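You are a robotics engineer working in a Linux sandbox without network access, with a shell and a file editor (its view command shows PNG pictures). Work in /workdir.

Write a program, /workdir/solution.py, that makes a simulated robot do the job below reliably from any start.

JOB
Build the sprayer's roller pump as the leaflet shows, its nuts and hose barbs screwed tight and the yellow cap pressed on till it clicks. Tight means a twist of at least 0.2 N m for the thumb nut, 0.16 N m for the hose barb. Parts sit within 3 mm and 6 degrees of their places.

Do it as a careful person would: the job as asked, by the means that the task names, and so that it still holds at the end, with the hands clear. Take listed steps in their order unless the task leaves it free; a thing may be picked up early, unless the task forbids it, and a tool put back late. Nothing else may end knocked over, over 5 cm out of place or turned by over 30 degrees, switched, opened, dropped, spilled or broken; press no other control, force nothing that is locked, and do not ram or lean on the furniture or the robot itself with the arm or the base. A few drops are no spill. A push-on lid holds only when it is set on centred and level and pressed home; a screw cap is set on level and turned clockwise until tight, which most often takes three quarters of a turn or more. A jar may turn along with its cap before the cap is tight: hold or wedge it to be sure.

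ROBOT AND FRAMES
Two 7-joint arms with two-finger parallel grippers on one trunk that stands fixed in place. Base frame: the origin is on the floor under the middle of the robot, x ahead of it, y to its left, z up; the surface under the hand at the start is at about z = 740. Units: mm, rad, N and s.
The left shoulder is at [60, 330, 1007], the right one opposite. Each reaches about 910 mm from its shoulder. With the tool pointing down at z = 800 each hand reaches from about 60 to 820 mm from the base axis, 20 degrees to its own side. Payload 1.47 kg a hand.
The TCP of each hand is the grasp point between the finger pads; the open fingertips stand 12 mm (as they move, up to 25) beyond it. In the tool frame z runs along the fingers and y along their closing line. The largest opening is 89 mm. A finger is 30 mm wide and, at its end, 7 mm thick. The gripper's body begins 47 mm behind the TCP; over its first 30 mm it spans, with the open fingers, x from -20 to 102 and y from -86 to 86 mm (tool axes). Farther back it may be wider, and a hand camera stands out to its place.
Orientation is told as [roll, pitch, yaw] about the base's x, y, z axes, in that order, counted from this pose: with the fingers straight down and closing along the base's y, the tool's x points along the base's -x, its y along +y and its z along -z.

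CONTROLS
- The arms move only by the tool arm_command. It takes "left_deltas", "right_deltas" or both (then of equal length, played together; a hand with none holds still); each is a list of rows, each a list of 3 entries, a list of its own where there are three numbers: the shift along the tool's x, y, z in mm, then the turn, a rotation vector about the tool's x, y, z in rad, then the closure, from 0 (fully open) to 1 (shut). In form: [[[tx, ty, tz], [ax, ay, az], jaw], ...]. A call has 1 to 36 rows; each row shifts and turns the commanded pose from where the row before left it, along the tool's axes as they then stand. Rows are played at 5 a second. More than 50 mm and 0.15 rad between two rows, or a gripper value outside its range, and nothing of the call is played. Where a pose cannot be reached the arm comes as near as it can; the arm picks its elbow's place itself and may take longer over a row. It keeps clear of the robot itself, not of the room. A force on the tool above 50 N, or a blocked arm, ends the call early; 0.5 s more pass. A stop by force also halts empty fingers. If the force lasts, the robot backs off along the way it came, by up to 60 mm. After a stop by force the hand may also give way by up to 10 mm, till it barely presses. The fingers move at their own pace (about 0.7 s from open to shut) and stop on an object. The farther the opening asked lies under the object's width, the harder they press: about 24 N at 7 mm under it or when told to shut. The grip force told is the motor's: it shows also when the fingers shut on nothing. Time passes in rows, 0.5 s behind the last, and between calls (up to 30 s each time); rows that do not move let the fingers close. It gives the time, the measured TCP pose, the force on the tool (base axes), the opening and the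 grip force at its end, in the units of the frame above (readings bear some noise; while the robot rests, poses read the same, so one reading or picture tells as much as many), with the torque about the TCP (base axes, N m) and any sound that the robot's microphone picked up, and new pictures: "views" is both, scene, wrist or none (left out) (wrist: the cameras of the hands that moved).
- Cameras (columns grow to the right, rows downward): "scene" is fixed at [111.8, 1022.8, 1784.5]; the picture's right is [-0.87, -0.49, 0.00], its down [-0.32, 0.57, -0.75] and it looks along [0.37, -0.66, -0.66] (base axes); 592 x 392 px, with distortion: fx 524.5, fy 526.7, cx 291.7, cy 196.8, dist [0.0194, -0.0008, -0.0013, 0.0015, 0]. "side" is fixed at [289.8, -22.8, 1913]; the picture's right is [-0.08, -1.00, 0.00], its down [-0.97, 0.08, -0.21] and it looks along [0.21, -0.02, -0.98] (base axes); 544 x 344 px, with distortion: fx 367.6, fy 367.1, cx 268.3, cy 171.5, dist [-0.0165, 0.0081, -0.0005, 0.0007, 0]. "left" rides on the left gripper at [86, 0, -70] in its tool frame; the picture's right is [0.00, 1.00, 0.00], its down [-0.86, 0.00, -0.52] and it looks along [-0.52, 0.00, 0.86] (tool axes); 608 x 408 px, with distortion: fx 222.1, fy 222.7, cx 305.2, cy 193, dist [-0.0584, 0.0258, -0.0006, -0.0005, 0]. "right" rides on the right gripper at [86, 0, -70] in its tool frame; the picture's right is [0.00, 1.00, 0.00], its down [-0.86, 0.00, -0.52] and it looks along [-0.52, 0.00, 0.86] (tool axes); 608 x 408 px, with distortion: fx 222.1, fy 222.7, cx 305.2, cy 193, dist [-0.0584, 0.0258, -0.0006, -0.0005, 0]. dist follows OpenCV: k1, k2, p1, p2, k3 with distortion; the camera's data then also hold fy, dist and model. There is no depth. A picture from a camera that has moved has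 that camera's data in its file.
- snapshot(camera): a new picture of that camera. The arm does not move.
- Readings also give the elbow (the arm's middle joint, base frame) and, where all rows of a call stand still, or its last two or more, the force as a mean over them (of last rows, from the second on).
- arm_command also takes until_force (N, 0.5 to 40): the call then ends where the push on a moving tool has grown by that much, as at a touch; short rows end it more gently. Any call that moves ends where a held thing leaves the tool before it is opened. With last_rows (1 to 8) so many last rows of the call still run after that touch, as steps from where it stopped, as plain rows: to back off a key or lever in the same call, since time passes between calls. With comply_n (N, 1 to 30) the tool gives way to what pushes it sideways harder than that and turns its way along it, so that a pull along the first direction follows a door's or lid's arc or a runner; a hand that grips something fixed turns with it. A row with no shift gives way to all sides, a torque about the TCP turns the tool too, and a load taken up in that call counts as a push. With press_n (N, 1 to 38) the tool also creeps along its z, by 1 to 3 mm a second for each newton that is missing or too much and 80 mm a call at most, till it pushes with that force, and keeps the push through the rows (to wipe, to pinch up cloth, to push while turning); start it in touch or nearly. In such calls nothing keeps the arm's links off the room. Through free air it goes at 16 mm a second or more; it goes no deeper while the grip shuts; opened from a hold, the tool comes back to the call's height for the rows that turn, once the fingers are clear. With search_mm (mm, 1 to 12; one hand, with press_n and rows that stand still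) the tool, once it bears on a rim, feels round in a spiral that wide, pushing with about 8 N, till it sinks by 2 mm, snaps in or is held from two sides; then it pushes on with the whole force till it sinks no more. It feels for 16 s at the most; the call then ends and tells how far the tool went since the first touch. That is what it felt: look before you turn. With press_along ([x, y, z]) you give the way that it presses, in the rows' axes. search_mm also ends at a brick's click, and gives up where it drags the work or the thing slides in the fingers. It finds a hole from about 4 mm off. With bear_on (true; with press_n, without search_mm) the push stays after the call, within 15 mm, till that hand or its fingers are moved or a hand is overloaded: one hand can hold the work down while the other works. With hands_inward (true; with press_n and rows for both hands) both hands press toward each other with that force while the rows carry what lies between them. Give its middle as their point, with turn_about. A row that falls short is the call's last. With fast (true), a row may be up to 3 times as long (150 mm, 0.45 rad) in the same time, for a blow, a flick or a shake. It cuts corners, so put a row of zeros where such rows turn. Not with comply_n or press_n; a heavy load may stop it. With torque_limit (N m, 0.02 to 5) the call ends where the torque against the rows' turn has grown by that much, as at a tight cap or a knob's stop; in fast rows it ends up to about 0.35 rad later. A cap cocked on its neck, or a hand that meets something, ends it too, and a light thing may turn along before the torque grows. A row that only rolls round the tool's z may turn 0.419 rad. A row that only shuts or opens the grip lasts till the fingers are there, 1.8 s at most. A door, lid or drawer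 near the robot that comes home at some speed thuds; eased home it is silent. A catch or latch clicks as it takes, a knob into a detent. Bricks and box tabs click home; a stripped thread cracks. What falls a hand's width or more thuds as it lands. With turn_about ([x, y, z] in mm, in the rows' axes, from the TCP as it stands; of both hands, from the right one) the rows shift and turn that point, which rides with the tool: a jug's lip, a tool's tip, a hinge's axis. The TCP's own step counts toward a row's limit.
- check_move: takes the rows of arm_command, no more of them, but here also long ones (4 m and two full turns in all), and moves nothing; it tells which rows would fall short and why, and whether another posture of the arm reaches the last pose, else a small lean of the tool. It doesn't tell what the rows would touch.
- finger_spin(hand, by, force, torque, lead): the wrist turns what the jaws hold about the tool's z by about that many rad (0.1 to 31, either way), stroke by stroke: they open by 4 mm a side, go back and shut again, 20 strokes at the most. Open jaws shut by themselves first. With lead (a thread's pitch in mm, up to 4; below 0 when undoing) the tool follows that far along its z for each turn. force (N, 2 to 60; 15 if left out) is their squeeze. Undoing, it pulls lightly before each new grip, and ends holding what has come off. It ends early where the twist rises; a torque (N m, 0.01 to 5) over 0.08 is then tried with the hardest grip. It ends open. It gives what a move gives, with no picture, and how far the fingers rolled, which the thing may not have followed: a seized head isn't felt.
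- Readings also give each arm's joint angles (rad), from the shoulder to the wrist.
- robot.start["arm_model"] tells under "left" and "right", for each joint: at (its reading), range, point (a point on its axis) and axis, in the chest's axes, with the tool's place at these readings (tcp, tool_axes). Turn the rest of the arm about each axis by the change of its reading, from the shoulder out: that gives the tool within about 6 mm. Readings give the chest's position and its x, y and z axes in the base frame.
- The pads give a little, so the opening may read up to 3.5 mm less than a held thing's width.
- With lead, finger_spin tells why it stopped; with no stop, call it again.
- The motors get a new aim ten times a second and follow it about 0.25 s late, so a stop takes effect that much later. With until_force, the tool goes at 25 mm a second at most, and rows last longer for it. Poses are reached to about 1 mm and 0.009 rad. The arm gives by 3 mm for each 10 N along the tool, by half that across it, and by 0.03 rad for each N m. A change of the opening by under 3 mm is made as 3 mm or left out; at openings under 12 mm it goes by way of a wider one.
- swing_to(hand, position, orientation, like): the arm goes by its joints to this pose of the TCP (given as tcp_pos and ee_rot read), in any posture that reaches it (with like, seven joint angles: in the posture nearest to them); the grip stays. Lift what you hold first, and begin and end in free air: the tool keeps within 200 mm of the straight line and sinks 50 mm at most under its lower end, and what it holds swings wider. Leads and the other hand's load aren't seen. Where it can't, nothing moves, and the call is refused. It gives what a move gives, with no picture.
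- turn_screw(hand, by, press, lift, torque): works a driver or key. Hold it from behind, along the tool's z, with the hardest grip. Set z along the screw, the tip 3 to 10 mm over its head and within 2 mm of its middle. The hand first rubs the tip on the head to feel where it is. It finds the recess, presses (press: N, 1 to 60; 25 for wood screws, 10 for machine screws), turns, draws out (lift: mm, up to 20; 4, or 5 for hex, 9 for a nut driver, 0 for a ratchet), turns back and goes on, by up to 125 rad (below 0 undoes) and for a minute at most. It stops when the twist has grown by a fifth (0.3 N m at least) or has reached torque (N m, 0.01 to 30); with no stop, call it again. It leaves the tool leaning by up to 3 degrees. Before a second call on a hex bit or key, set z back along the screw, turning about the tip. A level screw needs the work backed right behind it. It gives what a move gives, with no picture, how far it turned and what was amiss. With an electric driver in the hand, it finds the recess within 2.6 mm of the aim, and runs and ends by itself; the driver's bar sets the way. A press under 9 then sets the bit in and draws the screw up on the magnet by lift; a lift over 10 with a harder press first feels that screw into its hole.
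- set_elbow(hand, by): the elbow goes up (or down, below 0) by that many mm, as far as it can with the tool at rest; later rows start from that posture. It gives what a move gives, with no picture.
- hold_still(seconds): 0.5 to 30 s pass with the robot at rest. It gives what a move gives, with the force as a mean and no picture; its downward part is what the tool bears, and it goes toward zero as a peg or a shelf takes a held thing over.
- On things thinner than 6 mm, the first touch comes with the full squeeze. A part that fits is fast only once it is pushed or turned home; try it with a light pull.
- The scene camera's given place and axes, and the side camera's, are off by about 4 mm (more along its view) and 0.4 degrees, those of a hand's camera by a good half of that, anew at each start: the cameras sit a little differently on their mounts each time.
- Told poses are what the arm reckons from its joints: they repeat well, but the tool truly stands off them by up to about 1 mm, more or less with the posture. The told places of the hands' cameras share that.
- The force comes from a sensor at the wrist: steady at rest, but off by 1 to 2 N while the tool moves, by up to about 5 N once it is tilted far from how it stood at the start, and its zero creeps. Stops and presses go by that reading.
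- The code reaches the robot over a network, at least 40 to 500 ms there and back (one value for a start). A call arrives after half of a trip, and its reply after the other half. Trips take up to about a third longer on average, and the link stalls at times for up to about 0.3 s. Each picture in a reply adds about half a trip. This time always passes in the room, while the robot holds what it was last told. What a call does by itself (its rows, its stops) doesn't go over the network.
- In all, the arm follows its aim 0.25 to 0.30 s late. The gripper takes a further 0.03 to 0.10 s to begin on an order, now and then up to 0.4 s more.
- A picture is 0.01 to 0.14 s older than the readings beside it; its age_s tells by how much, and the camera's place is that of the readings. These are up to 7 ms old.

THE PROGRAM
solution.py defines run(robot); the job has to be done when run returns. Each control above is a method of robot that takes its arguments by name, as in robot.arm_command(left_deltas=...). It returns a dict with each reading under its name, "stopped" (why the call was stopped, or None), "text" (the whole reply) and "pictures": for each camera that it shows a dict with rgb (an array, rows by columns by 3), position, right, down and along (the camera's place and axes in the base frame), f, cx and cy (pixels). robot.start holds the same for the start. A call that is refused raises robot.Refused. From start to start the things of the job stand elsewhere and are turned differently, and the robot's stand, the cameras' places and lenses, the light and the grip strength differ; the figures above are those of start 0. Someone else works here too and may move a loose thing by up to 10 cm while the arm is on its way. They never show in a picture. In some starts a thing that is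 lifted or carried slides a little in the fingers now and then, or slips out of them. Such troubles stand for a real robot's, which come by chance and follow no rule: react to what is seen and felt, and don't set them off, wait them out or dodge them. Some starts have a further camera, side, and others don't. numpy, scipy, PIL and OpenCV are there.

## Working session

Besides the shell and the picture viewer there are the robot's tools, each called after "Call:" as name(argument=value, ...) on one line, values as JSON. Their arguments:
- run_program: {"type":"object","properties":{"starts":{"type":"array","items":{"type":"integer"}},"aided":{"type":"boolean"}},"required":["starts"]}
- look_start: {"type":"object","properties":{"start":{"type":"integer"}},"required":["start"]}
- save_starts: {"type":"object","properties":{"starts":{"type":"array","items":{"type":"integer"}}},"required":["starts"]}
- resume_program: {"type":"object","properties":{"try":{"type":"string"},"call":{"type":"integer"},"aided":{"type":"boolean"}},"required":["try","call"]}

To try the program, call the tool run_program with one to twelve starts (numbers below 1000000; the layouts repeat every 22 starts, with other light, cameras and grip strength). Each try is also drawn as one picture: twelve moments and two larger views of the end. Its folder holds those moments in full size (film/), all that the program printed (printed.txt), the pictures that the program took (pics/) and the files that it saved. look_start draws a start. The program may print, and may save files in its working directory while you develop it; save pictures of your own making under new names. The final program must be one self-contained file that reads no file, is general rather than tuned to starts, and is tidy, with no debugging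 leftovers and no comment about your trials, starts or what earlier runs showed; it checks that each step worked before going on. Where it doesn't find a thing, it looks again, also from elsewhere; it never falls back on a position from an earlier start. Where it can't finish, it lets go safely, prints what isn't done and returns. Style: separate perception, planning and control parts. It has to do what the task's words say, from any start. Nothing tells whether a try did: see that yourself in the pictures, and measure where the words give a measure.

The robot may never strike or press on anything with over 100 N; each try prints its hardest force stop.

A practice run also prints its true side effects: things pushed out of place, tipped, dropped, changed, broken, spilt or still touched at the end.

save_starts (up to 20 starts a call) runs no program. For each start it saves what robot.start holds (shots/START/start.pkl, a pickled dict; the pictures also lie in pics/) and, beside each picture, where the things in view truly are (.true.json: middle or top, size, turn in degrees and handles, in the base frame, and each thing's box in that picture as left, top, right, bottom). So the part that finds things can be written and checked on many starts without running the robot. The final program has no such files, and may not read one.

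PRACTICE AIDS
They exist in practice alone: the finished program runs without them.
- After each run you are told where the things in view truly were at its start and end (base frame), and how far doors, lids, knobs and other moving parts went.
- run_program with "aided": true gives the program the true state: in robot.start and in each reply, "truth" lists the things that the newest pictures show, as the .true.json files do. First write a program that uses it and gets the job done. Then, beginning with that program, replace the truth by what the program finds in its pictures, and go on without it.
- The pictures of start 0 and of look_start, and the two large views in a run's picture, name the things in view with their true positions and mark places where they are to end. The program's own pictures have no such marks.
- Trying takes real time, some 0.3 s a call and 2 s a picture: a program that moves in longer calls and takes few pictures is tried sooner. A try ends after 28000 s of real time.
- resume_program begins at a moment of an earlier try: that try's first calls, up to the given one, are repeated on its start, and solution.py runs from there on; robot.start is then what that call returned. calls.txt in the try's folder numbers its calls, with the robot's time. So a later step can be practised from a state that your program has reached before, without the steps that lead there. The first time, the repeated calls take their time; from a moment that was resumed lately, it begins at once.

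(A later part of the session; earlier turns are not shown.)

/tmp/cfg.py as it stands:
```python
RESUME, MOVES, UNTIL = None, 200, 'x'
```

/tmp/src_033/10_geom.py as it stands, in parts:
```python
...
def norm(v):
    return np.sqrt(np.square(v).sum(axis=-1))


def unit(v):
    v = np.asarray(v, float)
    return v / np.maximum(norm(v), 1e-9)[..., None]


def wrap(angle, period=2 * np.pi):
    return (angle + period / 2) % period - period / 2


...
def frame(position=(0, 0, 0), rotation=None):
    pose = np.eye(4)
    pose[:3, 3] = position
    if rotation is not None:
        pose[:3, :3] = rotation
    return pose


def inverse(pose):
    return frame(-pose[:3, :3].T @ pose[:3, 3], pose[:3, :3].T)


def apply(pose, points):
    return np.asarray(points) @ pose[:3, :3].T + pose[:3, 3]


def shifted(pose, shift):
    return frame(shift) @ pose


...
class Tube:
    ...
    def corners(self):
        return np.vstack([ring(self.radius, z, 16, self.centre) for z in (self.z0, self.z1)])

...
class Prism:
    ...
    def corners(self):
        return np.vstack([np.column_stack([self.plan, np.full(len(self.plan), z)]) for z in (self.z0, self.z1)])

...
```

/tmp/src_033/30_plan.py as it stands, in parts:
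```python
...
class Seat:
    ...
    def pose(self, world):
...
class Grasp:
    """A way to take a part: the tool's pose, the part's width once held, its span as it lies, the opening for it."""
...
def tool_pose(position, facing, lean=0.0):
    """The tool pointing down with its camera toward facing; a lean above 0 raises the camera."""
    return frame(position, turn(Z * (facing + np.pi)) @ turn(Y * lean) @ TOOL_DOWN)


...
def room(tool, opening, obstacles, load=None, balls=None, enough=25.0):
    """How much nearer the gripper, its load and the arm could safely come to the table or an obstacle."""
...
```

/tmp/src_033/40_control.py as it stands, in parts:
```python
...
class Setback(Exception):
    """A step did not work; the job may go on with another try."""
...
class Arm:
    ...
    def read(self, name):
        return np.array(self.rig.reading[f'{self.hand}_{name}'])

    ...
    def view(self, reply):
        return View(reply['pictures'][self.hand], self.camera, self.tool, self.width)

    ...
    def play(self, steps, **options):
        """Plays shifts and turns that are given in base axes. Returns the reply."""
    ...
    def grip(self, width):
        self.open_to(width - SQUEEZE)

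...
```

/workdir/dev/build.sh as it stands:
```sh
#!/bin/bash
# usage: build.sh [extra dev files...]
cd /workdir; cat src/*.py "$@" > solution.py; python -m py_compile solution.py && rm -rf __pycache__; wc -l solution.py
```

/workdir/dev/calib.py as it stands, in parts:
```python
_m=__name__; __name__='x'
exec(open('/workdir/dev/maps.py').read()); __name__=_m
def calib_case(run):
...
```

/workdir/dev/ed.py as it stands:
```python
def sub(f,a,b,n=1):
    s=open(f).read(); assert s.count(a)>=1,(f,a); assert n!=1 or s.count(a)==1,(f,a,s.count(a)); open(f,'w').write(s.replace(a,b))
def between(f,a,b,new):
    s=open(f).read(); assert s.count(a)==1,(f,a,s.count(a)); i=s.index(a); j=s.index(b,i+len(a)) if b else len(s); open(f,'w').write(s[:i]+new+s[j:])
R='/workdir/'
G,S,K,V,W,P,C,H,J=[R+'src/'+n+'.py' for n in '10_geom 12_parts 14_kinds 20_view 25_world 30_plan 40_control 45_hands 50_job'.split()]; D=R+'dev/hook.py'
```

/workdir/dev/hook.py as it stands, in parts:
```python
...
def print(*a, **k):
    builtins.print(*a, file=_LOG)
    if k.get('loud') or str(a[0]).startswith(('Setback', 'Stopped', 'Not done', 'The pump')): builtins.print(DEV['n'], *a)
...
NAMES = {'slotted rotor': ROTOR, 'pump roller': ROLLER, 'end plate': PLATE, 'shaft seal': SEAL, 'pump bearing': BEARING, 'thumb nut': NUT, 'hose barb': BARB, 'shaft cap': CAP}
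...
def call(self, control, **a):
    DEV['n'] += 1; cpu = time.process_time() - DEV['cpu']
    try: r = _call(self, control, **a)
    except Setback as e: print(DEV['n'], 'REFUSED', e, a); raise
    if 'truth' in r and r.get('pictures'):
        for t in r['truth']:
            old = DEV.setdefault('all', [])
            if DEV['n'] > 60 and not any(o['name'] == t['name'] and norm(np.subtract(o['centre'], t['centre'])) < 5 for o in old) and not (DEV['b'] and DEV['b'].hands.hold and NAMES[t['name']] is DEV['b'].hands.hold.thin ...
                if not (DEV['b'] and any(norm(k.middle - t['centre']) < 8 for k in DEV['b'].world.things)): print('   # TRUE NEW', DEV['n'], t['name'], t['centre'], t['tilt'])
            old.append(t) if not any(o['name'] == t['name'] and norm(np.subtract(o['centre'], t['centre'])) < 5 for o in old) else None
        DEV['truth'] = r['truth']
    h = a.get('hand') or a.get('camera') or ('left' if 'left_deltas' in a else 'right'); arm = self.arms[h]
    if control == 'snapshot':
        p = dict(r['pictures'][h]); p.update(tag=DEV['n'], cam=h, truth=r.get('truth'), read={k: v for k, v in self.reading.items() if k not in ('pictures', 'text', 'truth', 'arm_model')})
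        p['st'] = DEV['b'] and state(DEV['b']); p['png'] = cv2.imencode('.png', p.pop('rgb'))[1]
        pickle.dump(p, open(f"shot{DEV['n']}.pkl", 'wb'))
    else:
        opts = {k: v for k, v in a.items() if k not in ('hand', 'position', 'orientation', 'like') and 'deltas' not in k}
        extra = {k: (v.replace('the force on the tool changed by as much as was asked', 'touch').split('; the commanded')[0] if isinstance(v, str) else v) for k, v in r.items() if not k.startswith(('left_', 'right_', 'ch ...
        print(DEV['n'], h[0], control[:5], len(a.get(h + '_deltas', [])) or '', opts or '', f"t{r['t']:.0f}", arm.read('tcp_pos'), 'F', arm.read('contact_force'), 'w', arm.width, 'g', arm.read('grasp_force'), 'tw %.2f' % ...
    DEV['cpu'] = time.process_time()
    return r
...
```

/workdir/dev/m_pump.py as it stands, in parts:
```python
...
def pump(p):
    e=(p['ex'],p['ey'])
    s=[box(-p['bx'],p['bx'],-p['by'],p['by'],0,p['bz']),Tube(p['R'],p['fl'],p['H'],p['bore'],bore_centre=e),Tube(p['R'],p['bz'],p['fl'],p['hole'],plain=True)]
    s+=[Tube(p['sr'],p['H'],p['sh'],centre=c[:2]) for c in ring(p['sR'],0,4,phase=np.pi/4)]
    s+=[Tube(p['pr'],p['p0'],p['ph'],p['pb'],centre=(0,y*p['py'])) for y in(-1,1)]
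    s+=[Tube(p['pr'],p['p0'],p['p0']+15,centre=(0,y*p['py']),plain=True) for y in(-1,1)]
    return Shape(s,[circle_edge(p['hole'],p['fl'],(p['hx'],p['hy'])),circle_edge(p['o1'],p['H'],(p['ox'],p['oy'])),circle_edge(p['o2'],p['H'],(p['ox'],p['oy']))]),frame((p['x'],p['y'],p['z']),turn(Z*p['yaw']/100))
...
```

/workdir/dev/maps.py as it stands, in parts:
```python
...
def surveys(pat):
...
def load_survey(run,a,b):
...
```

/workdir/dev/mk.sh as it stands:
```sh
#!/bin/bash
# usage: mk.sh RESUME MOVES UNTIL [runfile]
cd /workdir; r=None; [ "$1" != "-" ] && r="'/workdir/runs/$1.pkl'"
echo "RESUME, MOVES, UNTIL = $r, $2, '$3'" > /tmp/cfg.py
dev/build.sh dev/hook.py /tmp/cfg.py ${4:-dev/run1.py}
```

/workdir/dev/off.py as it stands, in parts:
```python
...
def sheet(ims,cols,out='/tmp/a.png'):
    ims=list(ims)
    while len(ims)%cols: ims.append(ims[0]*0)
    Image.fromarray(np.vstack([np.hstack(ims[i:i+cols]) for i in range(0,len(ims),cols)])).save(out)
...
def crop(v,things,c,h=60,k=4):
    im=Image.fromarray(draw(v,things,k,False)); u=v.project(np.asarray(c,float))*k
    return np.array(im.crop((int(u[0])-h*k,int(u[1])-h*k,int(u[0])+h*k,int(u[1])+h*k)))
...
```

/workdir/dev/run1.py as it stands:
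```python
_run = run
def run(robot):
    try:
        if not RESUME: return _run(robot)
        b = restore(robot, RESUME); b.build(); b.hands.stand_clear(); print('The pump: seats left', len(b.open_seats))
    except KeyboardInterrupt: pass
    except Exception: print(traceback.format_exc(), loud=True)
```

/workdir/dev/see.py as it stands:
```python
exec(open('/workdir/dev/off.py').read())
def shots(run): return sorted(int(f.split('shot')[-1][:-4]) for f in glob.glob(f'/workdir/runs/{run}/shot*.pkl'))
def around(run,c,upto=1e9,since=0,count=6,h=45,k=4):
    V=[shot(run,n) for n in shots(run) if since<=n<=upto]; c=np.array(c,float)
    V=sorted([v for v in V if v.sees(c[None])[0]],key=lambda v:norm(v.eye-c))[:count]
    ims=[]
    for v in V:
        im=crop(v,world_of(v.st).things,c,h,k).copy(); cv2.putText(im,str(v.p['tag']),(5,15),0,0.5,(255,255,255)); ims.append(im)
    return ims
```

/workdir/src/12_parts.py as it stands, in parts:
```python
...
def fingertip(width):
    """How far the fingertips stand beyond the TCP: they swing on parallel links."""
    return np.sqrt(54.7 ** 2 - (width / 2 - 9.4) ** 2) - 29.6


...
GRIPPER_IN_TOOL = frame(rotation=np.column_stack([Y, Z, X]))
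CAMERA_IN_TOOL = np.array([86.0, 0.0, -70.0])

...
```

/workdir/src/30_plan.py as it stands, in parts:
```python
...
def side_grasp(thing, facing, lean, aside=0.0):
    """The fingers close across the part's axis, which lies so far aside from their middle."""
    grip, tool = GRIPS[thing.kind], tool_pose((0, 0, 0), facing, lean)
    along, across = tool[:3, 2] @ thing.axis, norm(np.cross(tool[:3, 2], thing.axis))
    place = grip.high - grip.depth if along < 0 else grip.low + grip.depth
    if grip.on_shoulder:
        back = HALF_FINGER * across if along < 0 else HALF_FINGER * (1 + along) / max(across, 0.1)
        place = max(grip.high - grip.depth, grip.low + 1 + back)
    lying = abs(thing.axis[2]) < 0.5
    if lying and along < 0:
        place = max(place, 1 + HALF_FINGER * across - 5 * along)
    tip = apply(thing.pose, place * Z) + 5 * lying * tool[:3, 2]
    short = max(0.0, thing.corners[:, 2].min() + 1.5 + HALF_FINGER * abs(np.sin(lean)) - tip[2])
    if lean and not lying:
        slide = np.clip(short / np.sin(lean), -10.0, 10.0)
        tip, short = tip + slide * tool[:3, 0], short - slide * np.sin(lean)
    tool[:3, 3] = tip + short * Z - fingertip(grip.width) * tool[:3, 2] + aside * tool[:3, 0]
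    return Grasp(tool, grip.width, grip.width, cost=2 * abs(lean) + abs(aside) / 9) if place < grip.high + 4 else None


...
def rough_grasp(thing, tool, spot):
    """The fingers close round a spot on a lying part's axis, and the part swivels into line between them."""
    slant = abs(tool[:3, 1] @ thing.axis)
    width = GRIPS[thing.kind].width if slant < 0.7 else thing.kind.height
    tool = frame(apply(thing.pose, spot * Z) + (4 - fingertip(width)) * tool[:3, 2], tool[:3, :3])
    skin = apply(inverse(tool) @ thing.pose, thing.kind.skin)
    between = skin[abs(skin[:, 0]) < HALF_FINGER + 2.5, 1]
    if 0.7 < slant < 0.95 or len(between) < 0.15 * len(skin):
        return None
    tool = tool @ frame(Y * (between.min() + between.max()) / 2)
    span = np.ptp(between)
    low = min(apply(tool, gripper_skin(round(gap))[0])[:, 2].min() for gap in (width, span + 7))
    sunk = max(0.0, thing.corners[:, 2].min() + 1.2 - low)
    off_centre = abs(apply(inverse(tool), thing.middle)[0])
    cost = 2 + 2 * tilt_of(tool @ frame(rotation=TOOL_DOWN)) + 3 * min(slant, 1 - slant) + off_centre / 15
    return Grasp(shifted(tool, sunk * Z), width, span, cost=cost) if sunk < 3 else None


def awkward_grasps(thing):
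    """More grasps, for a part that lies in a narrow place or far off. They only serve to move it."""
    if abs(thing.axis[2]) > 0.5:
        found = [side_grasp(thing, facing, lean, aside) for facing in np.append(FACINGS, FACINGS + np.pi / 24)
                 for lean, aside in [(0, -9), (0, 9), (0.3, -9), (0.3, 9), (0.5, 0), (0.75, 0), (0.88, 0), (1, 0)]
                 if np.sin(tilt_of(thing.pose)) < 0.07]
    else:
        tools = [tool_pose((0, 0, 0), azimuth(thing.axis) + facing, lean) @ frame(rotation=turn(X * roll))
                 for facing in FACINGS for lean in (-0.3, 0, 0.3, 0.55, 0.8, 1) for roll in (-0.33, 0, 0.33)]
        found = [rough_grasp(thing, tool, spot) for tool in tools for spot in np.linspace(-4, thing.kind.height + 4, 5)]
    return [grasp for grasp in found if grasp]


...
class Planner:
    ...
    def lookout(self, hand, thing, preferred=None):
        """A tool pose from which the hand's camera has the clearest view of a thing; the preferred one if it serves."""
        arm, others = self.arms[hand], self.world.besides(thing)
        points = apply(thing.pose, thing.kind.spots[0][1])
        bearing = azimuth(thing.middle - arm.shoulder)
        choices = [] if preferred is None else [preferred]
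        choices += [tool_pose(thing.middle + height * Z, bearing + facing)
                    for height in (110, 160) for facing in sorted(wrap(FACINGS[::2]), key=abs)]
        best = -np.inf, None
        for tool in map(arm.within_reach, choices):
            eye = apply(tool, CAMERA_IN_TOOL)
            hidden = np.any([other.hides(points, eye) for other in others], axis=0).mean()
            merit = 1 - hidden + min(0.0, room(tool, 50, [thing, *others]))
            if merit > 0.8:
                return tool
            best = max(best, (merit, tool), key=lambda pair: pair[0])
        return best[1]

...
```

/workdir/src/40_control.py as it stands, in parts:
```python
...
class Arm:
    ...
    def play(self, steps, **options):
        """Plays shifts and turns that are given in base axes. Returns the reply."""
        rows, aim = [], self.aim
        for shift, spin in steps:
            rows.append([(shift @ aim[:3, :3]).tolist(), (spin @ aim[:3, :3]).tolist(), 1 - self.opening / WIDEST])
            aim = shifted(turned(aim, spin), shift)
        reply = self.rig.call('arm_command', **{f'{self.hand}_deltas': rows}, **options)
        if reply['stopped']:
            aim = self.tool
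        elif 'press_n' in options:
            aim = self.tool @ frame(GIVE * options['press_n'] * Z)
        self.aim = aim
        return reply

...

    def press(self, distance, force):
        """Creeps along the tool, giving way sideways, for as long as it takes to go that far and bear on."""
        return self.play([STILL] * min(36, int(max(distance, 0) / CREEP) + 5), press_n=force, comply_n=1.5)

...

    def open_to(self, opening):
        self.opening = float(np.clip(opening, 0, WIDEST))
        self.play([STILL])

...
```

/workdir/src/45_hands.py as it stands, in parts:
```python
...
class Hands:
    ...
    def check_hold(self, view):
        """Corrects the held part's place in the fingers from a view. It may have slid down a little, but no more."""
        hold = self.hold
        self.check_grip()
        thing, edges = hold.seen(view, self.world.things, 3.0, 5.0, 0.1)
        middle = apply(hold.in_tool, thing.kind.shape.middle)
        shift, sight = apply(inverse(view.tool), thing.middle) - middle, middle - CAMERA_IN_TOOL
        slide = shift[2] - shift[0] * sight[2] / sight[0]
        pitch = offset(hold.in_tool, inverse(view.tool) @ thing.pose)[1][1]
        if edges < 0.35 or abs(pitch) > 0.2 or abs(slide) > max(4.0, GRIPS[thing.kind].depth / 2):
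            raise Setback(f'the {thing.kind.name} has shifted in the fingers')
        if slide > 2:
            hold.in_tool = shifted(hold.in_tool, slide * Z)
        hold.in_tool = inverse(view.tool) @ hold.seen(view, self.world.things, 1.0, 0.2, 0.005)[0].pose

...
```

View /tmp/a.png

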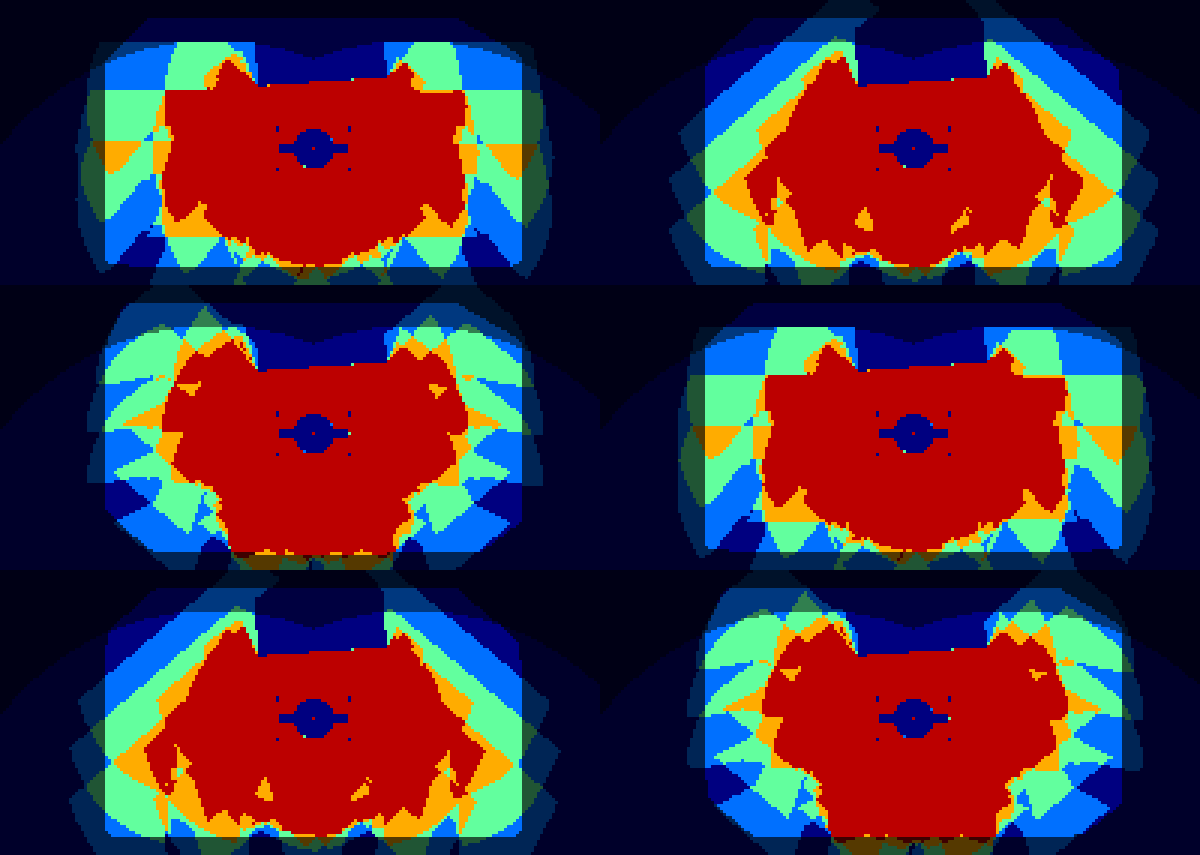

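```bash
cd /workdir && python - <<'E'
exec(open('/workdir/dev/ed.py').read())
sub(S,"CAMERA_IN_TOOL = np.array([86.0, 0.0, -70.0])","CAMERA_IN_TOOL, CAMERA_SIGHT = np.array([86.0, 0.0, -70.0]), unit([-0.52, 0.0, 0.86])")
sub(P,"        place = max(place, 1 + HALF_FINGER * across - 5 * along)","        place = max(place, (grip.low + 1.5) * grip.on_shoulder + 1 + HALF_FINGER * across - 5 * along)")
between(P,"    sunk = max(0.0, thing.corners","def awkward_grasps",'''    sunk = max(0.0, thing.corners[:, 2].min() + 1.2 - low)
    tool = shifted(tool, sunk * Z)
    core = apply(inverse(tool) @ thing.pose, np.outer(np.arange(thing.kind.height), Z))
    held = np.sum((abs(core[:, 0]) < HALF_FINGER) & (core[:, 2] < fingertip(width)))
    cost = 2 + 2 * np.arccos(-tool[2, 2]) + 3 * min(slant, 1 - slant) + abs(core[:, 0].mean()) / 15 + 8 / (held + 1)
    return Grasp(tool, width, span, cost=cost) if sunk < 3 and held > 6 else None


''')
sub(P,"    if 0.7 < slant < 0.95 or len(between) < 0.15 * len(skin):","    if 0.7 < slant < 0.95 or not len(between):")
sub(P,'''        choices += [tool_pose(thing.middle + height * Z, bearing + facing)
                    for height in (110, 160) for facing in sorted(wrap(FACINGS[::2]), key=abs)]''',
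'''        choices += [tool_pose(thing.middle + height * Z, bearing + facing, lean)
                    for height in (110, 160) for facing in sorted(wrap(FACINGS[::2]), key=abs) for lean in (0, 0.6)]''')
sub(P,'''            merit = 1 - hidden + min(0.0, room(tool, 50, [thing, *others]))''',
'''            in_sight = unit(thing.middle - eye) @ tool[:3, :3] @ CAMERA_SIGHT > 0.88
            merit = in_sight - hidden + min(0.0, room(tool, 50, [thing, *others]))''')
sub(H,'''        if slide > 2:
''','''        if thing.kind.shape.reach > 50 and abs(pitch) > 0.025:
            hold.in_tool = inverse(view.tool) @ thing.pose
        elif slide > 2:
''')
sub(H,'''"""Corrects the held part's place in the fingers from a view. It may have slid down a little, but no more."""''',
'''"""Corrects the held part's place in the fingers from a view. It may have slid or, if heavy, tipped a little."""''')
between(C,"    def press(self, distance, force):","    def open_to",'''    def bear_down(self, steps, force, **options):
        """Plays steps while the tool creeps straight down until it pushes with the force."""
        return self.play(steps, press_n=force, press_along=(-Z @ self.aim[:3, :3]).tolist(), **options)

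    def press(self, distance, force):
        """Presses down, giving way sideways, for as long as it takes to go that far and bear on."""
        self.bear_down([STILL] * min(36, int(max(distance, 0) / CREEP) + 5), force, comply_n=1.5)

    def feel_round(self, force):
        """Seeks the hole on whose rim the held part bears."""
        self.bear_down([STILL] * 2, force, search_mm=4)

    def wiggle(self, force):
        """Turns a little to and fro while pressing on."""
        self.bear_down([(np.zeros(3), way * 0.015 * Z) for way in [1] * 4 + [-1] * 8 + [1] * 4], force, comply_n=1.5)

    def wring(self, drag, force):
        """Presses down, drags sideways, and twists to and fro there."""
        twists = [(np.zeros(3), way * 0.08 * Z) for way in (1, 1, -1, -1, -1, -1, 1, 1)]
        self.bear_down([STILL] * 6, force)
        self.bear_down([(drag / 3, np.zeros(3))] * 3 + twists * 4, force)

''')
sub(C,"aim = self.tool @ frame(GIVE * options['press_n'] * Z)","aim = shifted(self.tool, -GIVE * options['press_n'] * Z)")
sub(D,"if k not in ('hand', 'position', 'orientation', 'like') and","if k not in ('hand', 'position', 'orientation', 'like', 'press_along') and")
E
dev/mk.sh - 200 roller
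```

```text
2268 solution.py
```

Call:
run_program(starts=[208,210,232,230], aided=true)

```text
start 208: the program ran to its end; ended at 231 s after 117 calls; force stops 0; side effects: none; picture: runs/035_start208/film.png
truly, at the start (base frame, mm): slotted rotor middle [450.0, 224.0, 792.0], turned 135.0 degrees; pump roller middle [484.0, -70.0, 762.0], turned 21.0 degrees; pump roller middle [482.0, -265.0, 762.0], turned 146.0 degrees; pump roller middle [466.0, 94.0, 762.0], turned 22.0 degrees; pump roller middle [757.0, -130.0, 762.0], turned -173.0 degrees; pump roller middle [794.0, -252.0, 762.0], turned 72.0 degrees; pump roller middle [642.0, -327.0, 762.0], turned 150.0 degrees; pump roller middle [761.0, -77.0, 762.0], turned 83.0 degrees; pump roller middle [443.0, -161.0, 762.0], turned -103.0 degrees; end plate middle [497.0, 403.0, 752.0], turned -73.0 degrees; shaft seal middle [891.0, 258.0, 744.0], turned 123.0 degrees; pump bearing middle [727.0, 192.0, 745.0], turned 43.0 degrees; thumb nut middle [750.0, -440.0, 751.0], turned -116.0 degrees; thumb nut middle [717.0, -275.0, 751.0], turned 83.0 degrees; thumb nut middle [739.0, -386.0, 751.0], turned 21.0 degrees; thumb nut middle [713.0, -180.0, 751.0], turned 164.0 degrees
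truly, at the end (base frame, mm): slotted rotor middle [601.0, 0.0, 808.0], turned 0.0 degrees; pump roller middle [484.0, -70.0, 762.0], turned 21.0 degrees; pump roller middle [482.0, -265.0, 762.0], turned 146.0 degrees; pump roller middle [466.0, 94.0, 762.0], turned 22.0 degrees; pump roller middle [757.0, -130.0, 762.0], turned -173.0 degrees; pump roller middle [794.0, -252.0, 762.0], turned 72.0 degrees; pump roller middle [642.0, -327.0, 762.0], turned 150.0 degrees; pump roller middle [761.0, -77.0, 762.0], turned 83.0 degrees; pump roller middle [443.0, -161.0, 762.0], turned -103.0 degrees; end plate middle [497.0, 403.0, 752.0], turned -73.0 degrees; shaft seal middle [891.0, 258.0, 744.0], turned 123.0 degrees; pump bearing middle [727.0, 192.0, 745.0], turned 43.0 degrees; thumb nut middle [750.0, -440.0, 751.0], turned -116.0 degrees; thumb nut middle [717.0, -275.0, 751.0], turned 83.0 degrees; thumb nut middle [739.0, -386.0, 751.0], turned 21.0 degrees; thumb nut middle [713.0, -180.0, 751.0], turned 164.0 degrees
50 Setback: the left arm did not get there: stopped in row 4 (left hand): the held thing left the tool; the commanded pose is now the measured one.

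start 210: the program ran to its end; ended at 150 s after 65 calls; force stops 0; side effects: none; picture: runs/035_start210/film.png
truly, at the start (base frame, mm): slotted rotor middle [357.0, 215.0, 792.0], turned 103.0 degrees; pump roller middle [729.0, 146.0, 762.0], turned -25.0 degrees; pump roller middle [395.0, -123.0, 762.0], turned 24.0 degrees; pump roller middle [484.0, -341.0, 762.0], turned 11.0 degrees; pump roller middle [476.0, -24.0, 762.0], turned -81.0 degrees; pump roller middle [598.0, -407.0, 762.0], turned 68.0 degrees; pump roller middle [732.0, -29.0, 762.0], turned 161.0 degrees; pump roller middle [780.0, -139.0, 762.0], turned 178.0 degrees; pump roller middle [724.0, -289.0, 762.0], turned 110.0 degrees; end plate middle [711.0, 579.0, 752.0], turned -20.0 degrees; shaft seal middle [733.0, 260.0, 744.0], turned -172.0 degrees; pump bearing middle [620.0, 316.0, 745.0], turned 38.0 degrees; thumb nut middle [747.0, 86.0, 751.0], turned -7.0 degrees; thumb nut middle [451.0, 98.0, 751.0], turned -168.0 degrees; thumb nut middle [574.0, -324.0, 751.0], turned 71.0 degrees; thumb nut middle [693.0, -138.0, 751.0], turned 10.0 degrees
truly, at the end (base frame, mm): slotted rotor middle [601.0, 100.0, 808.0], turned -180.0 degrees; pump roller middle [729.0, 146.0, 762.0], turned -25.0 degrees; pump roller middle [395.0, -123.0, 762.0], turned 24.0 degrees; pump roller middle [476.0, -24.0, 762.0], turned -81.0 degrees; pump roller middle [598.0, -407.0, 762.0], turned 68.0 degrees; pump roller middle [732.0, -29.0, 762.0], turned 161.0 degrees; pump roller middle [780.0, -139.0, 762.0], turned 178.0 degrees; pump roller middle [724.0, -289.0, 762.0], turned 110.0 degrees; end plate middle [711.0, 579.0, 752.0], turned -20.0 degrees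; shaft seal middle [733.0, 260.0, 744.0], turned -172.0 degrees; pump bearing middle [620.0, 316.0, 745.0], turned 38.0 degrees; thumb nut middle [747.0, 86.0, 751.0], turned -7.0 degrees; thumb nut middle [451.0, 98.0, 751.0], turned -168.0 degrees; thumb nut middle [574.0, -324.0, 751.0], turned 71.0 degrees; thumb nut middle [693.0, -138.0, 751.0], turned 10.0 degrees; hose barb middle [752.0, -234.0, 753.0], turned -15.0 degrees

start 232: the program ran to its end; ended at 576 s after 301 calls; force stops 0; side effects: none; picture: runs/035_start232/film.png
truly, at the start (base frame, mm): slotted rotor middle [357.0, 215.0, 792.0], turned 103.0 degrees; pump roller middle [729.0, 146.0, 762.0], turned -25.0 degrees; pump roller middle [395.0, -123.0, 762.0], turned 24.0 degrees; pump roller middle [484.0, -341.0, 762.0], turned 11.0 degrees; pump roller middle [476.0, -24.0, 762.0], turned -81.0 degrees; pump roller middle [598.0, -407.0, 762.0], turned 68.0 degrees; pump roller middle [732.0, -29.0, 762.0], turned 161.0 degrees; pump roller middle [780.0, -139.0, 762.0], turned 178.0 degrees; pump roller middle [724.0, -289.0, 762.0], turned 110.0 degrees; end plate middle [711.0, 579.0, 752.0], turned -20.0 degrees; shaft seal middle [733.0, 260.0, 744.0], turned -172.0 degrees; pump bearing middle [620.0, 316.0, 745.0], turned 38.0 degrees; thumb nut middle [747.0, 86.0, 751.0], turned -7.0 degrees; thumb nut middle [451.0, 98.0, 751.0], turned -168.0 degrees; thumb nut middle [574.0, -324.0, 751.0], turned 71.0 degrees; thumb nut middle [693.0, -138.0, 751.0], turned 10.0 degrees
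truly, at the end (base frame, mm): slotted rotor middle [601.0, 100.0, 808.0], turned 90.0 degrees; pump roller middle [729.0, 146.0, 762.0], turned -25.0 degrees; pump roller middle [395.0, -123.0, 762.0], turned 24.0 degrees; pump roller middle [484.0, -341.0, 762.0], turned 11.0 degrees; pump roller middle [476.0, -24.0, 762.0], turned -81.0 degrees; pump roller middle [598.0, -407.0, 762.0], turned 68.0 degrees; pump roller middle [732.0, -29.0, 762.0], turned 161.0 degrees; pump roller middle [780.0, -139.0, 762.0], turned 178.0 degrees; pump roller middle [724.0, -289.0, 762.0], turned 110.0 degrees; end plate middle [711.0, 579.0, 752.0], turned -20.0 degrees; shaft seal middle [733.0, 260.0, 744.0], turned -172.0 degrees; pump bearing middle [620.0, 316.0, 745.0], turned 38.0 degrees; thumb nut middle [747.0, 86.0, 751.0], turned -7.0 degrees; thumb nut middle [451.0, 98.0, 751.0], turned -168.0 degrees; thumb nut middle [574.0, -324.0, 751.0], turned 71.0 degrees; thumb nut middle [693.0, -138.0, 751.0], turned 10.0 degrees
53 Setback: the rotor has shifted in the fingers.
112 Setback: the rotor has shifted in the fingers.
171 Setback: the rotor has shifted in the fingers.
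231 Setback: the right arm did not get there: it fell short.

start 230: the program ran to its end; ended at 302 s after 133 calls; force stops 0; side effects: none; picture: runs/035_start230/film.png
truly, at the start (base frame, mm): slotted rotor middle [450.0, 224.0, 792.0], turned 135.0 degrees; pump roller middle [484.0, -70.0, 762.0], turned 21.0 degrees; pump roller middle [481.0, -265.0, 762.0], turned 146.0 degrees; pump roller middle [466.0, 93.0, 762.0], turned 22.0 degrees; pump roller middle [757.0, -130.0, 762.0], turned -173.0 degrees; pump roller middle [794.0, -252.0, 762.0], turned 72.0 degrees; pump roller middle [641.0, -328.0, 762.0], turned 149.0 degrees; pump roller middle [761.0, -77.0, 762.0], turned 83.0 degrees; pump roller middle [443.0, -161.0, 762.0], turned -103.0 degrees; end plate middle [497.0, 403.0, 752.0], turned -73.0 degrees; shaft seal middle [891.0, 258.0, 744.0], turned 123.0 degrees; pump bearing middle [727.0, 191.0, 745.0], turned 43.0 degrees; thumb nut middle [750.0, -441.0, 751.0], turned -116.0 degrees; thumb nut middle [717.0, -275.0, 751.0], turned 83.0 degrees; thumb nut middle [739.0, -386.0, 751.0], turned 21.0 degrees; thumb nut middle [713.0, -181.0, 751.0], turned 164.0 degrees
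truly, at the end (base frame, mm): slotted rotor middle [600.0, 0.0, 808.0], turned -180.0 degrees; pump roller middle [484.0, -70.0, 762.0], turned 21.0 degrees; pump roller middle [481.0, -265.0, 762.0], turned 146.0 degrees; pump roller middle [443.0, 79.0, 750.0], turned -57.0 degrees; pump roller middle [757.0, -130.0, 762.0], turned -173.0 degrees; pump roller middle [794.0, -252.0, 762.0], turned 72.0 degrees; pump roller middle [641.0, -328.0, 762.0], turned 149.0 degrees; pump roller middle [761.0, -77.0, 762.0], turned 83.0 degrees; pump roller middle [443.0, -161.0, 762.0], turned -103.0 degrees; end plate middle [497.0, 403.0, 752.0], turned -73.0 degrees; shaft seal middle [891.0, 258.0, 744.0], turned 123.0 degrees; pump bearing middle [727.0, 191.0, 745.0], turned 43.0 degrees; thumb nut middle [750.0, -441.0, 751.0], turned -116.0 degrees; thumb nut middle [717.0, -275.0, 751.0], turned 83.0 degrees; thumb nut middle [739.0, -386.0, 751.0], turned 21.0 degrees; thumb nut middle [713.0, -181.0, 751.0], turned 164.0 degrees
52 Setback: the left arm did not get there: stopped (left hand): the held thing left the tool; the commanded pose is now the measured one.
```

```bash
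cd /workdir && for s in 208 210 230 232; do echo == $s; grep -E "# plan|# A |# held|Setback|press_n|# touch" runs/035_start$s/log.txt | cut -c1-190; done; grep -B8 "fell short" runs/035_start232/log.txt | cut -c1-200;  grep -B9 "Setback" runs/035_start208/log.txt runs/035_start230/log.txt -h | cut -c1-140
```

```text
== 208
   # plan left rotor(466.6,209.6,741.2 tilt 24) lean 24 face -42 open 29/15 cost 1.9 -> 0
   # A 46 rotor(467.1,207.5,741.9 tilt 25) 0.86 moved [ 0.36 -0.59  0.16] err [ 0.26 -0.06  0.09] tilt 25 yaw 135.0
Setback: the left arm did not get there: stopped in row 4 (left hand): the held thing left the tool; the commanded pose is now the measured one.
   # plan left rotor(453.8,223.1,741.8 tilt 24) lean -24 face 135 open 29/15 cost 1.9 -> 0
   # A 98 rotor(454.2,221.1,742.2 tilt 25) 0.82 moved [-0.31 -1.4  -0.03] err [0.49 0.03 0.32] tilt 25 yaw 135.0
   # held 105 rotor | [ 1.    0.09 -0.02] [ 0.   0.1 -0.7] 0.40 | [ 2.9   0.12 -0.21] [ 0.1  6.  -0.2] 0.86 true [ 2.1   0.67 -0.33] tilt 6
   # held 107 rotor | [-0.   -0.    0.01] [ 0.1 -0.   0. ] 0.78 | [-0.02 -0.    0.06] [0.1 0.  0. ] 0.77 true [-0.82  0.93  0.3 ] tilt 1
109 l arm_c 20 {'press_n': 8.0, 'comply_n': 1.5} t219 [604.2   0.5 858.1] F [-1.2  0.9  5. ] w 14.8 g 20.2 tw -0.00  
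115 l arm_c 8 {'press_n': 8.0, 'comply_n': 1.5} t226 [599.8   0.6 888.6] F [ 0.  -0.8  6.7] w 0.0 g 22.1 tw 0.02  
   # touch rotor 0.8
== 210
   # plan left rotor(372.5,232.1,740.5 tilt 25) lean -25 face -133 open 29/15 cost 1.8 -> 0
   # A 45 rotor(374.2,232.5,740.9 tilt 25) 0.79 moved [2.   0.02 0.31] err [ 1.61  0.36 -0.72] tilt 25 yaw 103.0
   # held 53 rotor | [ 0.71 -0.01  0.  ] [ 0.   0.  -0.9] 0.29 | [ 3.73 -0.04 -1.56] [ 0.1  6.5 -1.1] 0.77 true [ 3.62 -0.01 -1.65] tilt 6
   # held 55 rotor | [-0.04  0.01  0.01] [-0.  -0.  -0.1] 0.79 | [-0.05  0.01  0.03] [-0.  -0.  -0.1] 0.79 true [-0.73 -0.    0.11] tilt 0
57 l arm_c 20 {'press_n': 8.0, 'comply_n': 1.5} t135 [601.3  98.9 857.3] F [-0.8  0.4  4.5] w 14.7 g 19.7 tw -0.01  
63 l arm_c 8 {'press_n': 8.0, 'comply_n': 1.5} t145 [600.4  99.8 888.6] F [ 0.3 -0.8  6.4] w 0.0 g 21.7 tw 0.02  
   # touch rotor 0.6
== 230
   # plan left rotor(466.0,207.0,741.8 tilt 25) lean 25 face -44 open 29/15 cost 2.0 -> 0
   # A 45 rotor(465.9,206.9,741.9 tilt 25) 0.86 moved [0.17 0.3  0.1 ] err [-0.95 -0.44  0.13] tilt 25 yaw 135.0
Setback: the left arm did not get there: stopped (left hand): the held thing left the tool; the commanded pose is now the measured one.
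   # plan left rotor(347.7,274.2,783.0 tilt 91) lean -25 face -124 open 29/15 cost 6.3 -> [336.47 223.14 828.2 ]
   # A 99 rotor(348.7,275.4,783.0 tilt 91) 0.77 moved [1.16 1.07 0.58] err [0.09 1.15 0.35] tilt 90 yaw 147.0
   # plan left rotor(319.3,214.6,740.0 y-11.1) lean 0 face -30 open 29/15 cost 0.7 -> 0
   # A 114 rotor(317.0,213.5,740.2 y-10.4) 0.85 moved [-2.29 -1.03  0.17] err [-0.95 -0.35 -0.32] tilt 0 yaw 125.0
   # held 121 rotor | [-0.27  0.04 -0.1 ] [0.1 0.1 0.1] 0.79 | [-0.08  0.04 -0.44] [ 0.1 -0.1  0.1] 0.80 true [0.59 0.12 0.48] tilt 0
   # held 123 rotor | [ 0.05 -0.   -0.05] [ 0.   0.1 -0. ] 0.81 | [ 0.16 -0.01 -0.22] [-0.   0.1  0. ] 0.82 true [ 0.68 -0.04 -0.02] tilt 0
125 l arm_c 19 {'press_n': 8.0, 'comply_n': 1.5} t287 [599.7  -0.6 857.8] F [0.4 0.2 4.4] w 14.8 g 20.7 tw -0.01  
131 l arm_c 8 {'press_n': 8.0, 'comply_n': 1.5} t297 [598.1   0.1 887.8] F [-0.5  0.8  8.2] w 0.0 g 21.0 tw -0.01  
   # touch rotor -0.1
== 232
   # plan left rotor(373.2,232.0,742.0 tilt 25) lean -25 face -133 open 29/15 cost 1.8 -> 0
   # A 45 rotor(373.0,232.1,742.2 tilt 25) 0.77 moved [-0.44 -0.19  0.1 ] err [-0.13 -0.19  0.47] tilt 25 yaw 103.0
   # held 53 rotor | [ 1.36 -0.13  0.04] [-0.  -0.  -2.5] 0.21 | [ 6.32 -0.13 -0.89] [ 0.  12.8 -2.6] 0.80 true [ 6.61 -0.43 -0.56] tilt 13
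Setback: the rotor has shifted in the fingers.
   # plan right rotor(363.0,-3.3,742.4 tilt 25) lean -25 face 123 open 29/15 cost 1.7 -> 0
   # A 104 rotor(362.4,-2.0,742.5 tilt 25) 0.79 moved [-1.27  1.3  -0.04] err [-0.01  0.46 -0.3 ] tilt 25 yaw -175.0
   # held 112 rotor | [3.19 0.1  0.05] [0.  0.  0.8] 0.22 | [ 5.09  0.19 -0.12] [-0.  11.6  2.6] 0.79 true [ 4.75 -0.28  0.16] tilt 11
Setback: the rotor has shifted in the fingers.
   # plan left rotor(359.1,10.9,742.6 tilt 25) lean -25 face -116 open 29/15 cost 1.6 -> 0
   # A 163 rotor(358.2,8.7,742.5 tilt 25) 0.76 moved [-1.16 -2.17 -0.19] err [-0.28 -0.15 -0.16] tilt 25 yaw 120.0
   # held 171 rotor | [ 1.91 -0.01  0.06] [-0.  -0.  -2.1] 0.20 | [ 5.9  -0.1  -0.11] [ 0.  11.8 -2.1] 0.84 true [ 5.45  0.08 -0.15] tilt 12
Setback: the rotor has shifted in the fingers.
   # plan right rotor(360.3,4.0,742.2 tilt 25) lean -25 face 152 open 29/15 cost 1.8 -> 0
   # A 223 rotor(358.9,5.0,742.3 tilt 25) 0.80 moved [-1.87  0.81 -0.01] err [ 0.03 -0.18 -0.42] tilt 25 yaw -146.0
   # held 230 rotor | [ 3.2  -0.02  0.05] [-0.   0.   1.6] 0.23 | [ 4.96  0.2  -0.18] [-0.  11.   2.8] 0.83 true [ 4.41 -0.43 -0.05] tilt 11
Setback: the right arm did not get there: it fell short.
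   # plan left rotor(355.2,5.2,739.7 y-2.4) lean 0 face -90 open 29/15 cost 0.8 -> 0
   # A 281 rotor(355.1,5.2,739.8 y-2.2) 0.76 moved [-0.22  0.04  0.15] err [ 0.1   0.25 -0.66] tilt 0 yaw 88.0
   # held 289 rotor | [ 0.25  0.25 -0.08] [-0.2  0.1  0.1] 0.74 | [ 0.42  0.25 -0.27] [-0.2  0.4  0.1] 0.78 true [ 0.56 -0.16 -0.56] tilt 0
   # held 291 rotor | [ 0.06  0.02 -0.07] [-0.1  0.1 -0. ] 0.79 | [ 0.21  0.04 -0.2 ] [-0.1  0.5 -0.1] 0.80 true [-0.51  0.16 -0.18] tilt 0
293 l arm_c 19 {'press_n': 8.0, 'comply_n': 1.5} t565 [599.9  98.8 857.5] F [ 0.4 -0.8  3.3] w 14.7 g 19.7 tw 0.03  
299 l arm_c 8 {'press_n': 8.0, 'comply_n': 1.5} t573 [599.6 100.2 888.2] F [ 0.6 -2.1  6.2] w 0.0 g 21.8 tw 0.03  
   # touch rotor 0.3
225 r arm_c 11 {'until_force': 4.0} t438 [319.3  25.4 838.1] F [-0.2 -0.2  0.3] w 28.7 g 0.1 tw 0.01  
226 r arm_c 1  t439 [319.3  25.3 838. ] F [-0.4 -0.4  0.4] w 14.7 g 19.0 tw 0.03  
227 r arm_c 5  t440 [319.7  25.9 868.2] F [-0.2 -0.4 -2.9] w 14.7 g 18.6 tw 0.02  
228 r arm_c 4  t442 [320.1  26.1 929.9] F [ 0.  -0.3 -3.1] w 14.7 g 18.8 tw 0.02  
229 r swing   t445 [600.1  99.5 948. ] F [ 0.1  0.  -3. ] w 14.7 g 18.8 tw -0.02  
   # held 230 rotor | [ 3.2  -0.02  0.05] [-0.   0.   1.6] 0.23 | [ 4.96  0.2  -0.18] [-0.  11.   2.8] 0.83 true [ 4.41 -0.43 -0.05] tilt 11
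   # pump pump body(600.2,99.9,740.2 y-0.1) 0.78
231 r arm_c 3  t446 [600.5 100.  942.6] F [-0.1  0.2 -2.8] w 14.7 g 18.8 tw -0.01 {'right hand out of reach, approached as far as the arm can': 'row 1 (row 1: the arm is stretched; short by 13.0 mm an
Setback: the right arm did not get there: it fell short.
== state 43 next rotor 19
   # plan left rotor(466.6,209.6,741.2 tilt 24) lean 24 face -42 open 29/15 cost 1.9 -> 0
44 l swing   t94 [434.8 238.1 897.6] F [ 0.2 -0.3 -0.3] w 88.7 g 0.1 tw 0.03  cpu92.1
45 l arm_c 1  t95 [435.  238.  897.6] F [ 0.3 -0.1 -0.3] w 28.9 g 0.0 tw 0.02  
   # A 46 rotor(467.1,207.5,741.9 tilt 25) 0.86 moved [ 0.36 -0.59  0.16] err [ 0.26 -0.06  0.09] tilt 25 yaw 135.0
47 l arm_c 2  t96 [435.6 238.9 883.2] F [0.3 0.  0. ] w 28.9 g 0.1 tw 0.03  
48 l arm_c 11 {'until_force': 4.0} t99 [435.3 238.7 836.6] F [ 0.5 -0.1 -0.1] w 28.9 g 0.1 tw 0.03  
49 l arm_c 1  t100 [435.2 238.6 836.5] F [ 0.1 -0.4 -0.1] w 14.8 g 18.9 tw 0.04  
50 l arm_c 4  t101 [435.1 238.6 866.2] F [ 0.4  0.  -0.2] w 7.6 g 0.1 tw 0.02 {'stopped': 'stopped in row 4 (left hand): the held thing left
Setback: the left arm did not get there: stopped in row 4 (left hand): the held thing left the tool; the commanded pose is now the measured 
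--
44 l arm_c 1  t109 [433.8 237.4 897.4] F [ 0.1 -0.2  0. ] w 28.8 g 0.0 tw -0.00  
   # A 45 rotor(465.9,206.9,741.9 tilt 25) 0.86 moved [0.17 0.3  0.1 ] err [-0.95 -0.44  0.13] tilt 25 yaw 135.0
46 l arm_c 2  t111 [434.  239.2 882.5] F [0.  0.1 0.2] w 28.8 g 0.0 tw 0.01  
47 l arm_c 11 {'until_force': 4.0} t114 [434.1 238.5 837.7] F [-0.1  0.1  0.3] w 28.8 g 0.1 tw 0.00  
48 l arm_c 1  t115 [434.1 238.6 837.7] F [0.1 0.  0.6] w 14.8 g 18.3 tw 0.01  
49 l arm_c 5  t117 [434.1 238.4 868.6] F [-0.1  0.1 -3.1] w 14.8 g 18.5 tw -0.00  
50 l arm_c 4  t119 [434.  238.  929.5] F [ 0.  0. -3.] w 14.8 g 17.9 tw 0.00  
51 l swing   t121 [559.3  73.5 968.7] F [-0.8 -3.9 -3.4] w 7.9 g 0.0 tw -0.01 {'stopped': 'stopped (left hand): the held thing left the tool
52 l arm_c 2  t122 [562.   80.  973.2] F [0.  0.2 0.3] w 7.9 g 0.2 tw 0.00  
Setback: the left arm did not get there: stopped (left hand): the held thing left the tool; the commanded pose is now the measured one.
```

```bash
cd /workdir && export OMP_NUM_THREADS=1 OPENBLAS_NUM_THREADS=1; python - <<'E'
exec(open('/workdir/dev/ed.py').read())
between(H,"        if edges < 0.35 or abs(pitch)","        hold.in_tool = inverse(view.tool) @ hold.seen",'''        if thing.kind.shape.reach > 50 and abs(pitch) > 0.025 and edges > 0.5:
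            hold.in_tool = inverse(view.tool) @ thing.pose
        elif edges < 0.35 or abs(pitch) > 0.2 or abs(slide) > max(4.0, GRIPS[thing.kind].depth / 2):
            raise Setback(f'the {thing.kind.name} has shifted in the fingers')
        elif slide > 2:
            hold.in_tool = shifted(hold.in_tool, slide * Z)
''')
E
cat > /tmp/v.py <<'E'
__name__='x'
exec(open('/workdir/dev/maps.py').read())
ims=[]
for key in [k for k in surveys('032*') if k[1]>0]:
    V,w,T=load_survey(*key); c=w.pump.pose[:3,3]; st=V[-1].st; kind=SEATS[st['seats'][0]].kind
    on=[(t['name'][-6:],(np.array(t['centre'])-c).round().tolist(),t['tilt']) for t in T if norm((t['centre']-c)[:2])<90 and not any(x.kind is NAMES[t['name']] and norm(x.middle-t['centre'])<5 for x in w.seated)]
    print(len(ims),key,kind.name,on)
    im=crop(V[-1],[],c+85*Z,70,2).copy(); cv2.putText(im,f'{len(ims)} {kind.name}',(5,15),0,0.5,(255,255,0)); ims.append(im)
sheet(ims,6)
E
python /tmp/v.py
```

```text
0 ('032_start101', 45, 87) rotor []
1 ('032_start101', 226, 269) roller [('t seal', [-25.0, -16.0, 98.0], 138), ('mb nut', [-20.0, 34.0, 96.0], 90)]
2 ('032_start101', 304, 347) roller []
3 ('032_start107', 53, 95) rotor [(' rotor', [1.0, 0.0, 68.0], 0)]
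4 ('032_start109', 164, 207) roller [('t seal', [13.0, 50.0, 87.0], 180), ('mb nut', [47.0, 23.0, 96.0], 90)]
5 ('032_start109', 256, 299) roller [('t seal', [17.0, 52.0, 87.0], 180), ('earing', [-6.0, 37.0, 101.0], 90), ('mb nut', [27.0, 29.0, 101.0], 82), ('mb nut', [51.0, 22.0, 96.0], 90)]
6 ('032_start118', 163, 206) roller [('t seal', [-1.0, -1.0, 123.0], 26)]
7 ('032_start118', 270, 317) roller [('t seal', [-1.0, -1.0, 123.0], 23)]
8 ('032_start119', 99, 142) roller [('roller', [38.0, 66.0, 17.0], 90), ('roller', [-22.0, 23.0, 52.0], 0)]
9 ('032_start119', 176, 226) roller [('roller', [38.0, 66.0, 17.0], 90), ('roller', [-34.0, 18.0, 97.0], 4), ('roller', [-15.0, 20.0, 96.0], 0)]
10 ('032_start136', 97, 148) roller [('roller', [-15.0, 22.0, 83.0], 90)]
11 ('032_start136', 182, 224) roller [('roller', [-22.0, 37.0, 84.0], 100)]
12 ('032_start143', 54, 96) rotor [(' rotor', [7.0, -12.0, 80.0], 85)]
13 ('032_start144', 97, 147) roller [('roller', [-10.0, -39.0, 83.0], 83), ('roller', [31.0, 7.0, 83.0], 90)]
14 ('032_start144', 180, 230) roller [('roller', [-19.0, -42.0, 84.0], 86), ('roller', [25.0, -28.0, 84.0], 88), ('roller', [36.0, 11.0, 84.0], 92), ('roller', [-30.0, -10.0, 83.0], 90), ('roller', [-1.0, -58.0, 84.0], 90)]
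15 ('032_start146', 76, 118) roller []
16 ('032_start148', 98, 147) roller [('roller', [27.0, 13.0, 83.0], 90)]
17 ('032_start148', 181, 232) roller [('roller', [2.0, 26.0, 83.0], 90), ('roller', [-31.0, -14.0, 83.0], 87), ('roller', [59.0, 3.0, 84.0], 90)]
18 ('032_start149', 68, 110) end plate []
19 ('032_start149', 126, 168) end plate []
20 ('032_start149', 255, 298) roller [('t seal', [13.0, -38.0, 87.0], 180), ('mb nut', [-33.0, 18.0, 94.0], 180)]
21 ('032_start149', 333, 375) roller [('t seal', [13.0, -38.0, 87.0], 180), ('mb nut', [-33.0, 18.0, 94.0], 180), ('mb nut', [19.0, 42.0, 96.0], 90)]
22 ('032_start150', 75, 117) roller []
```

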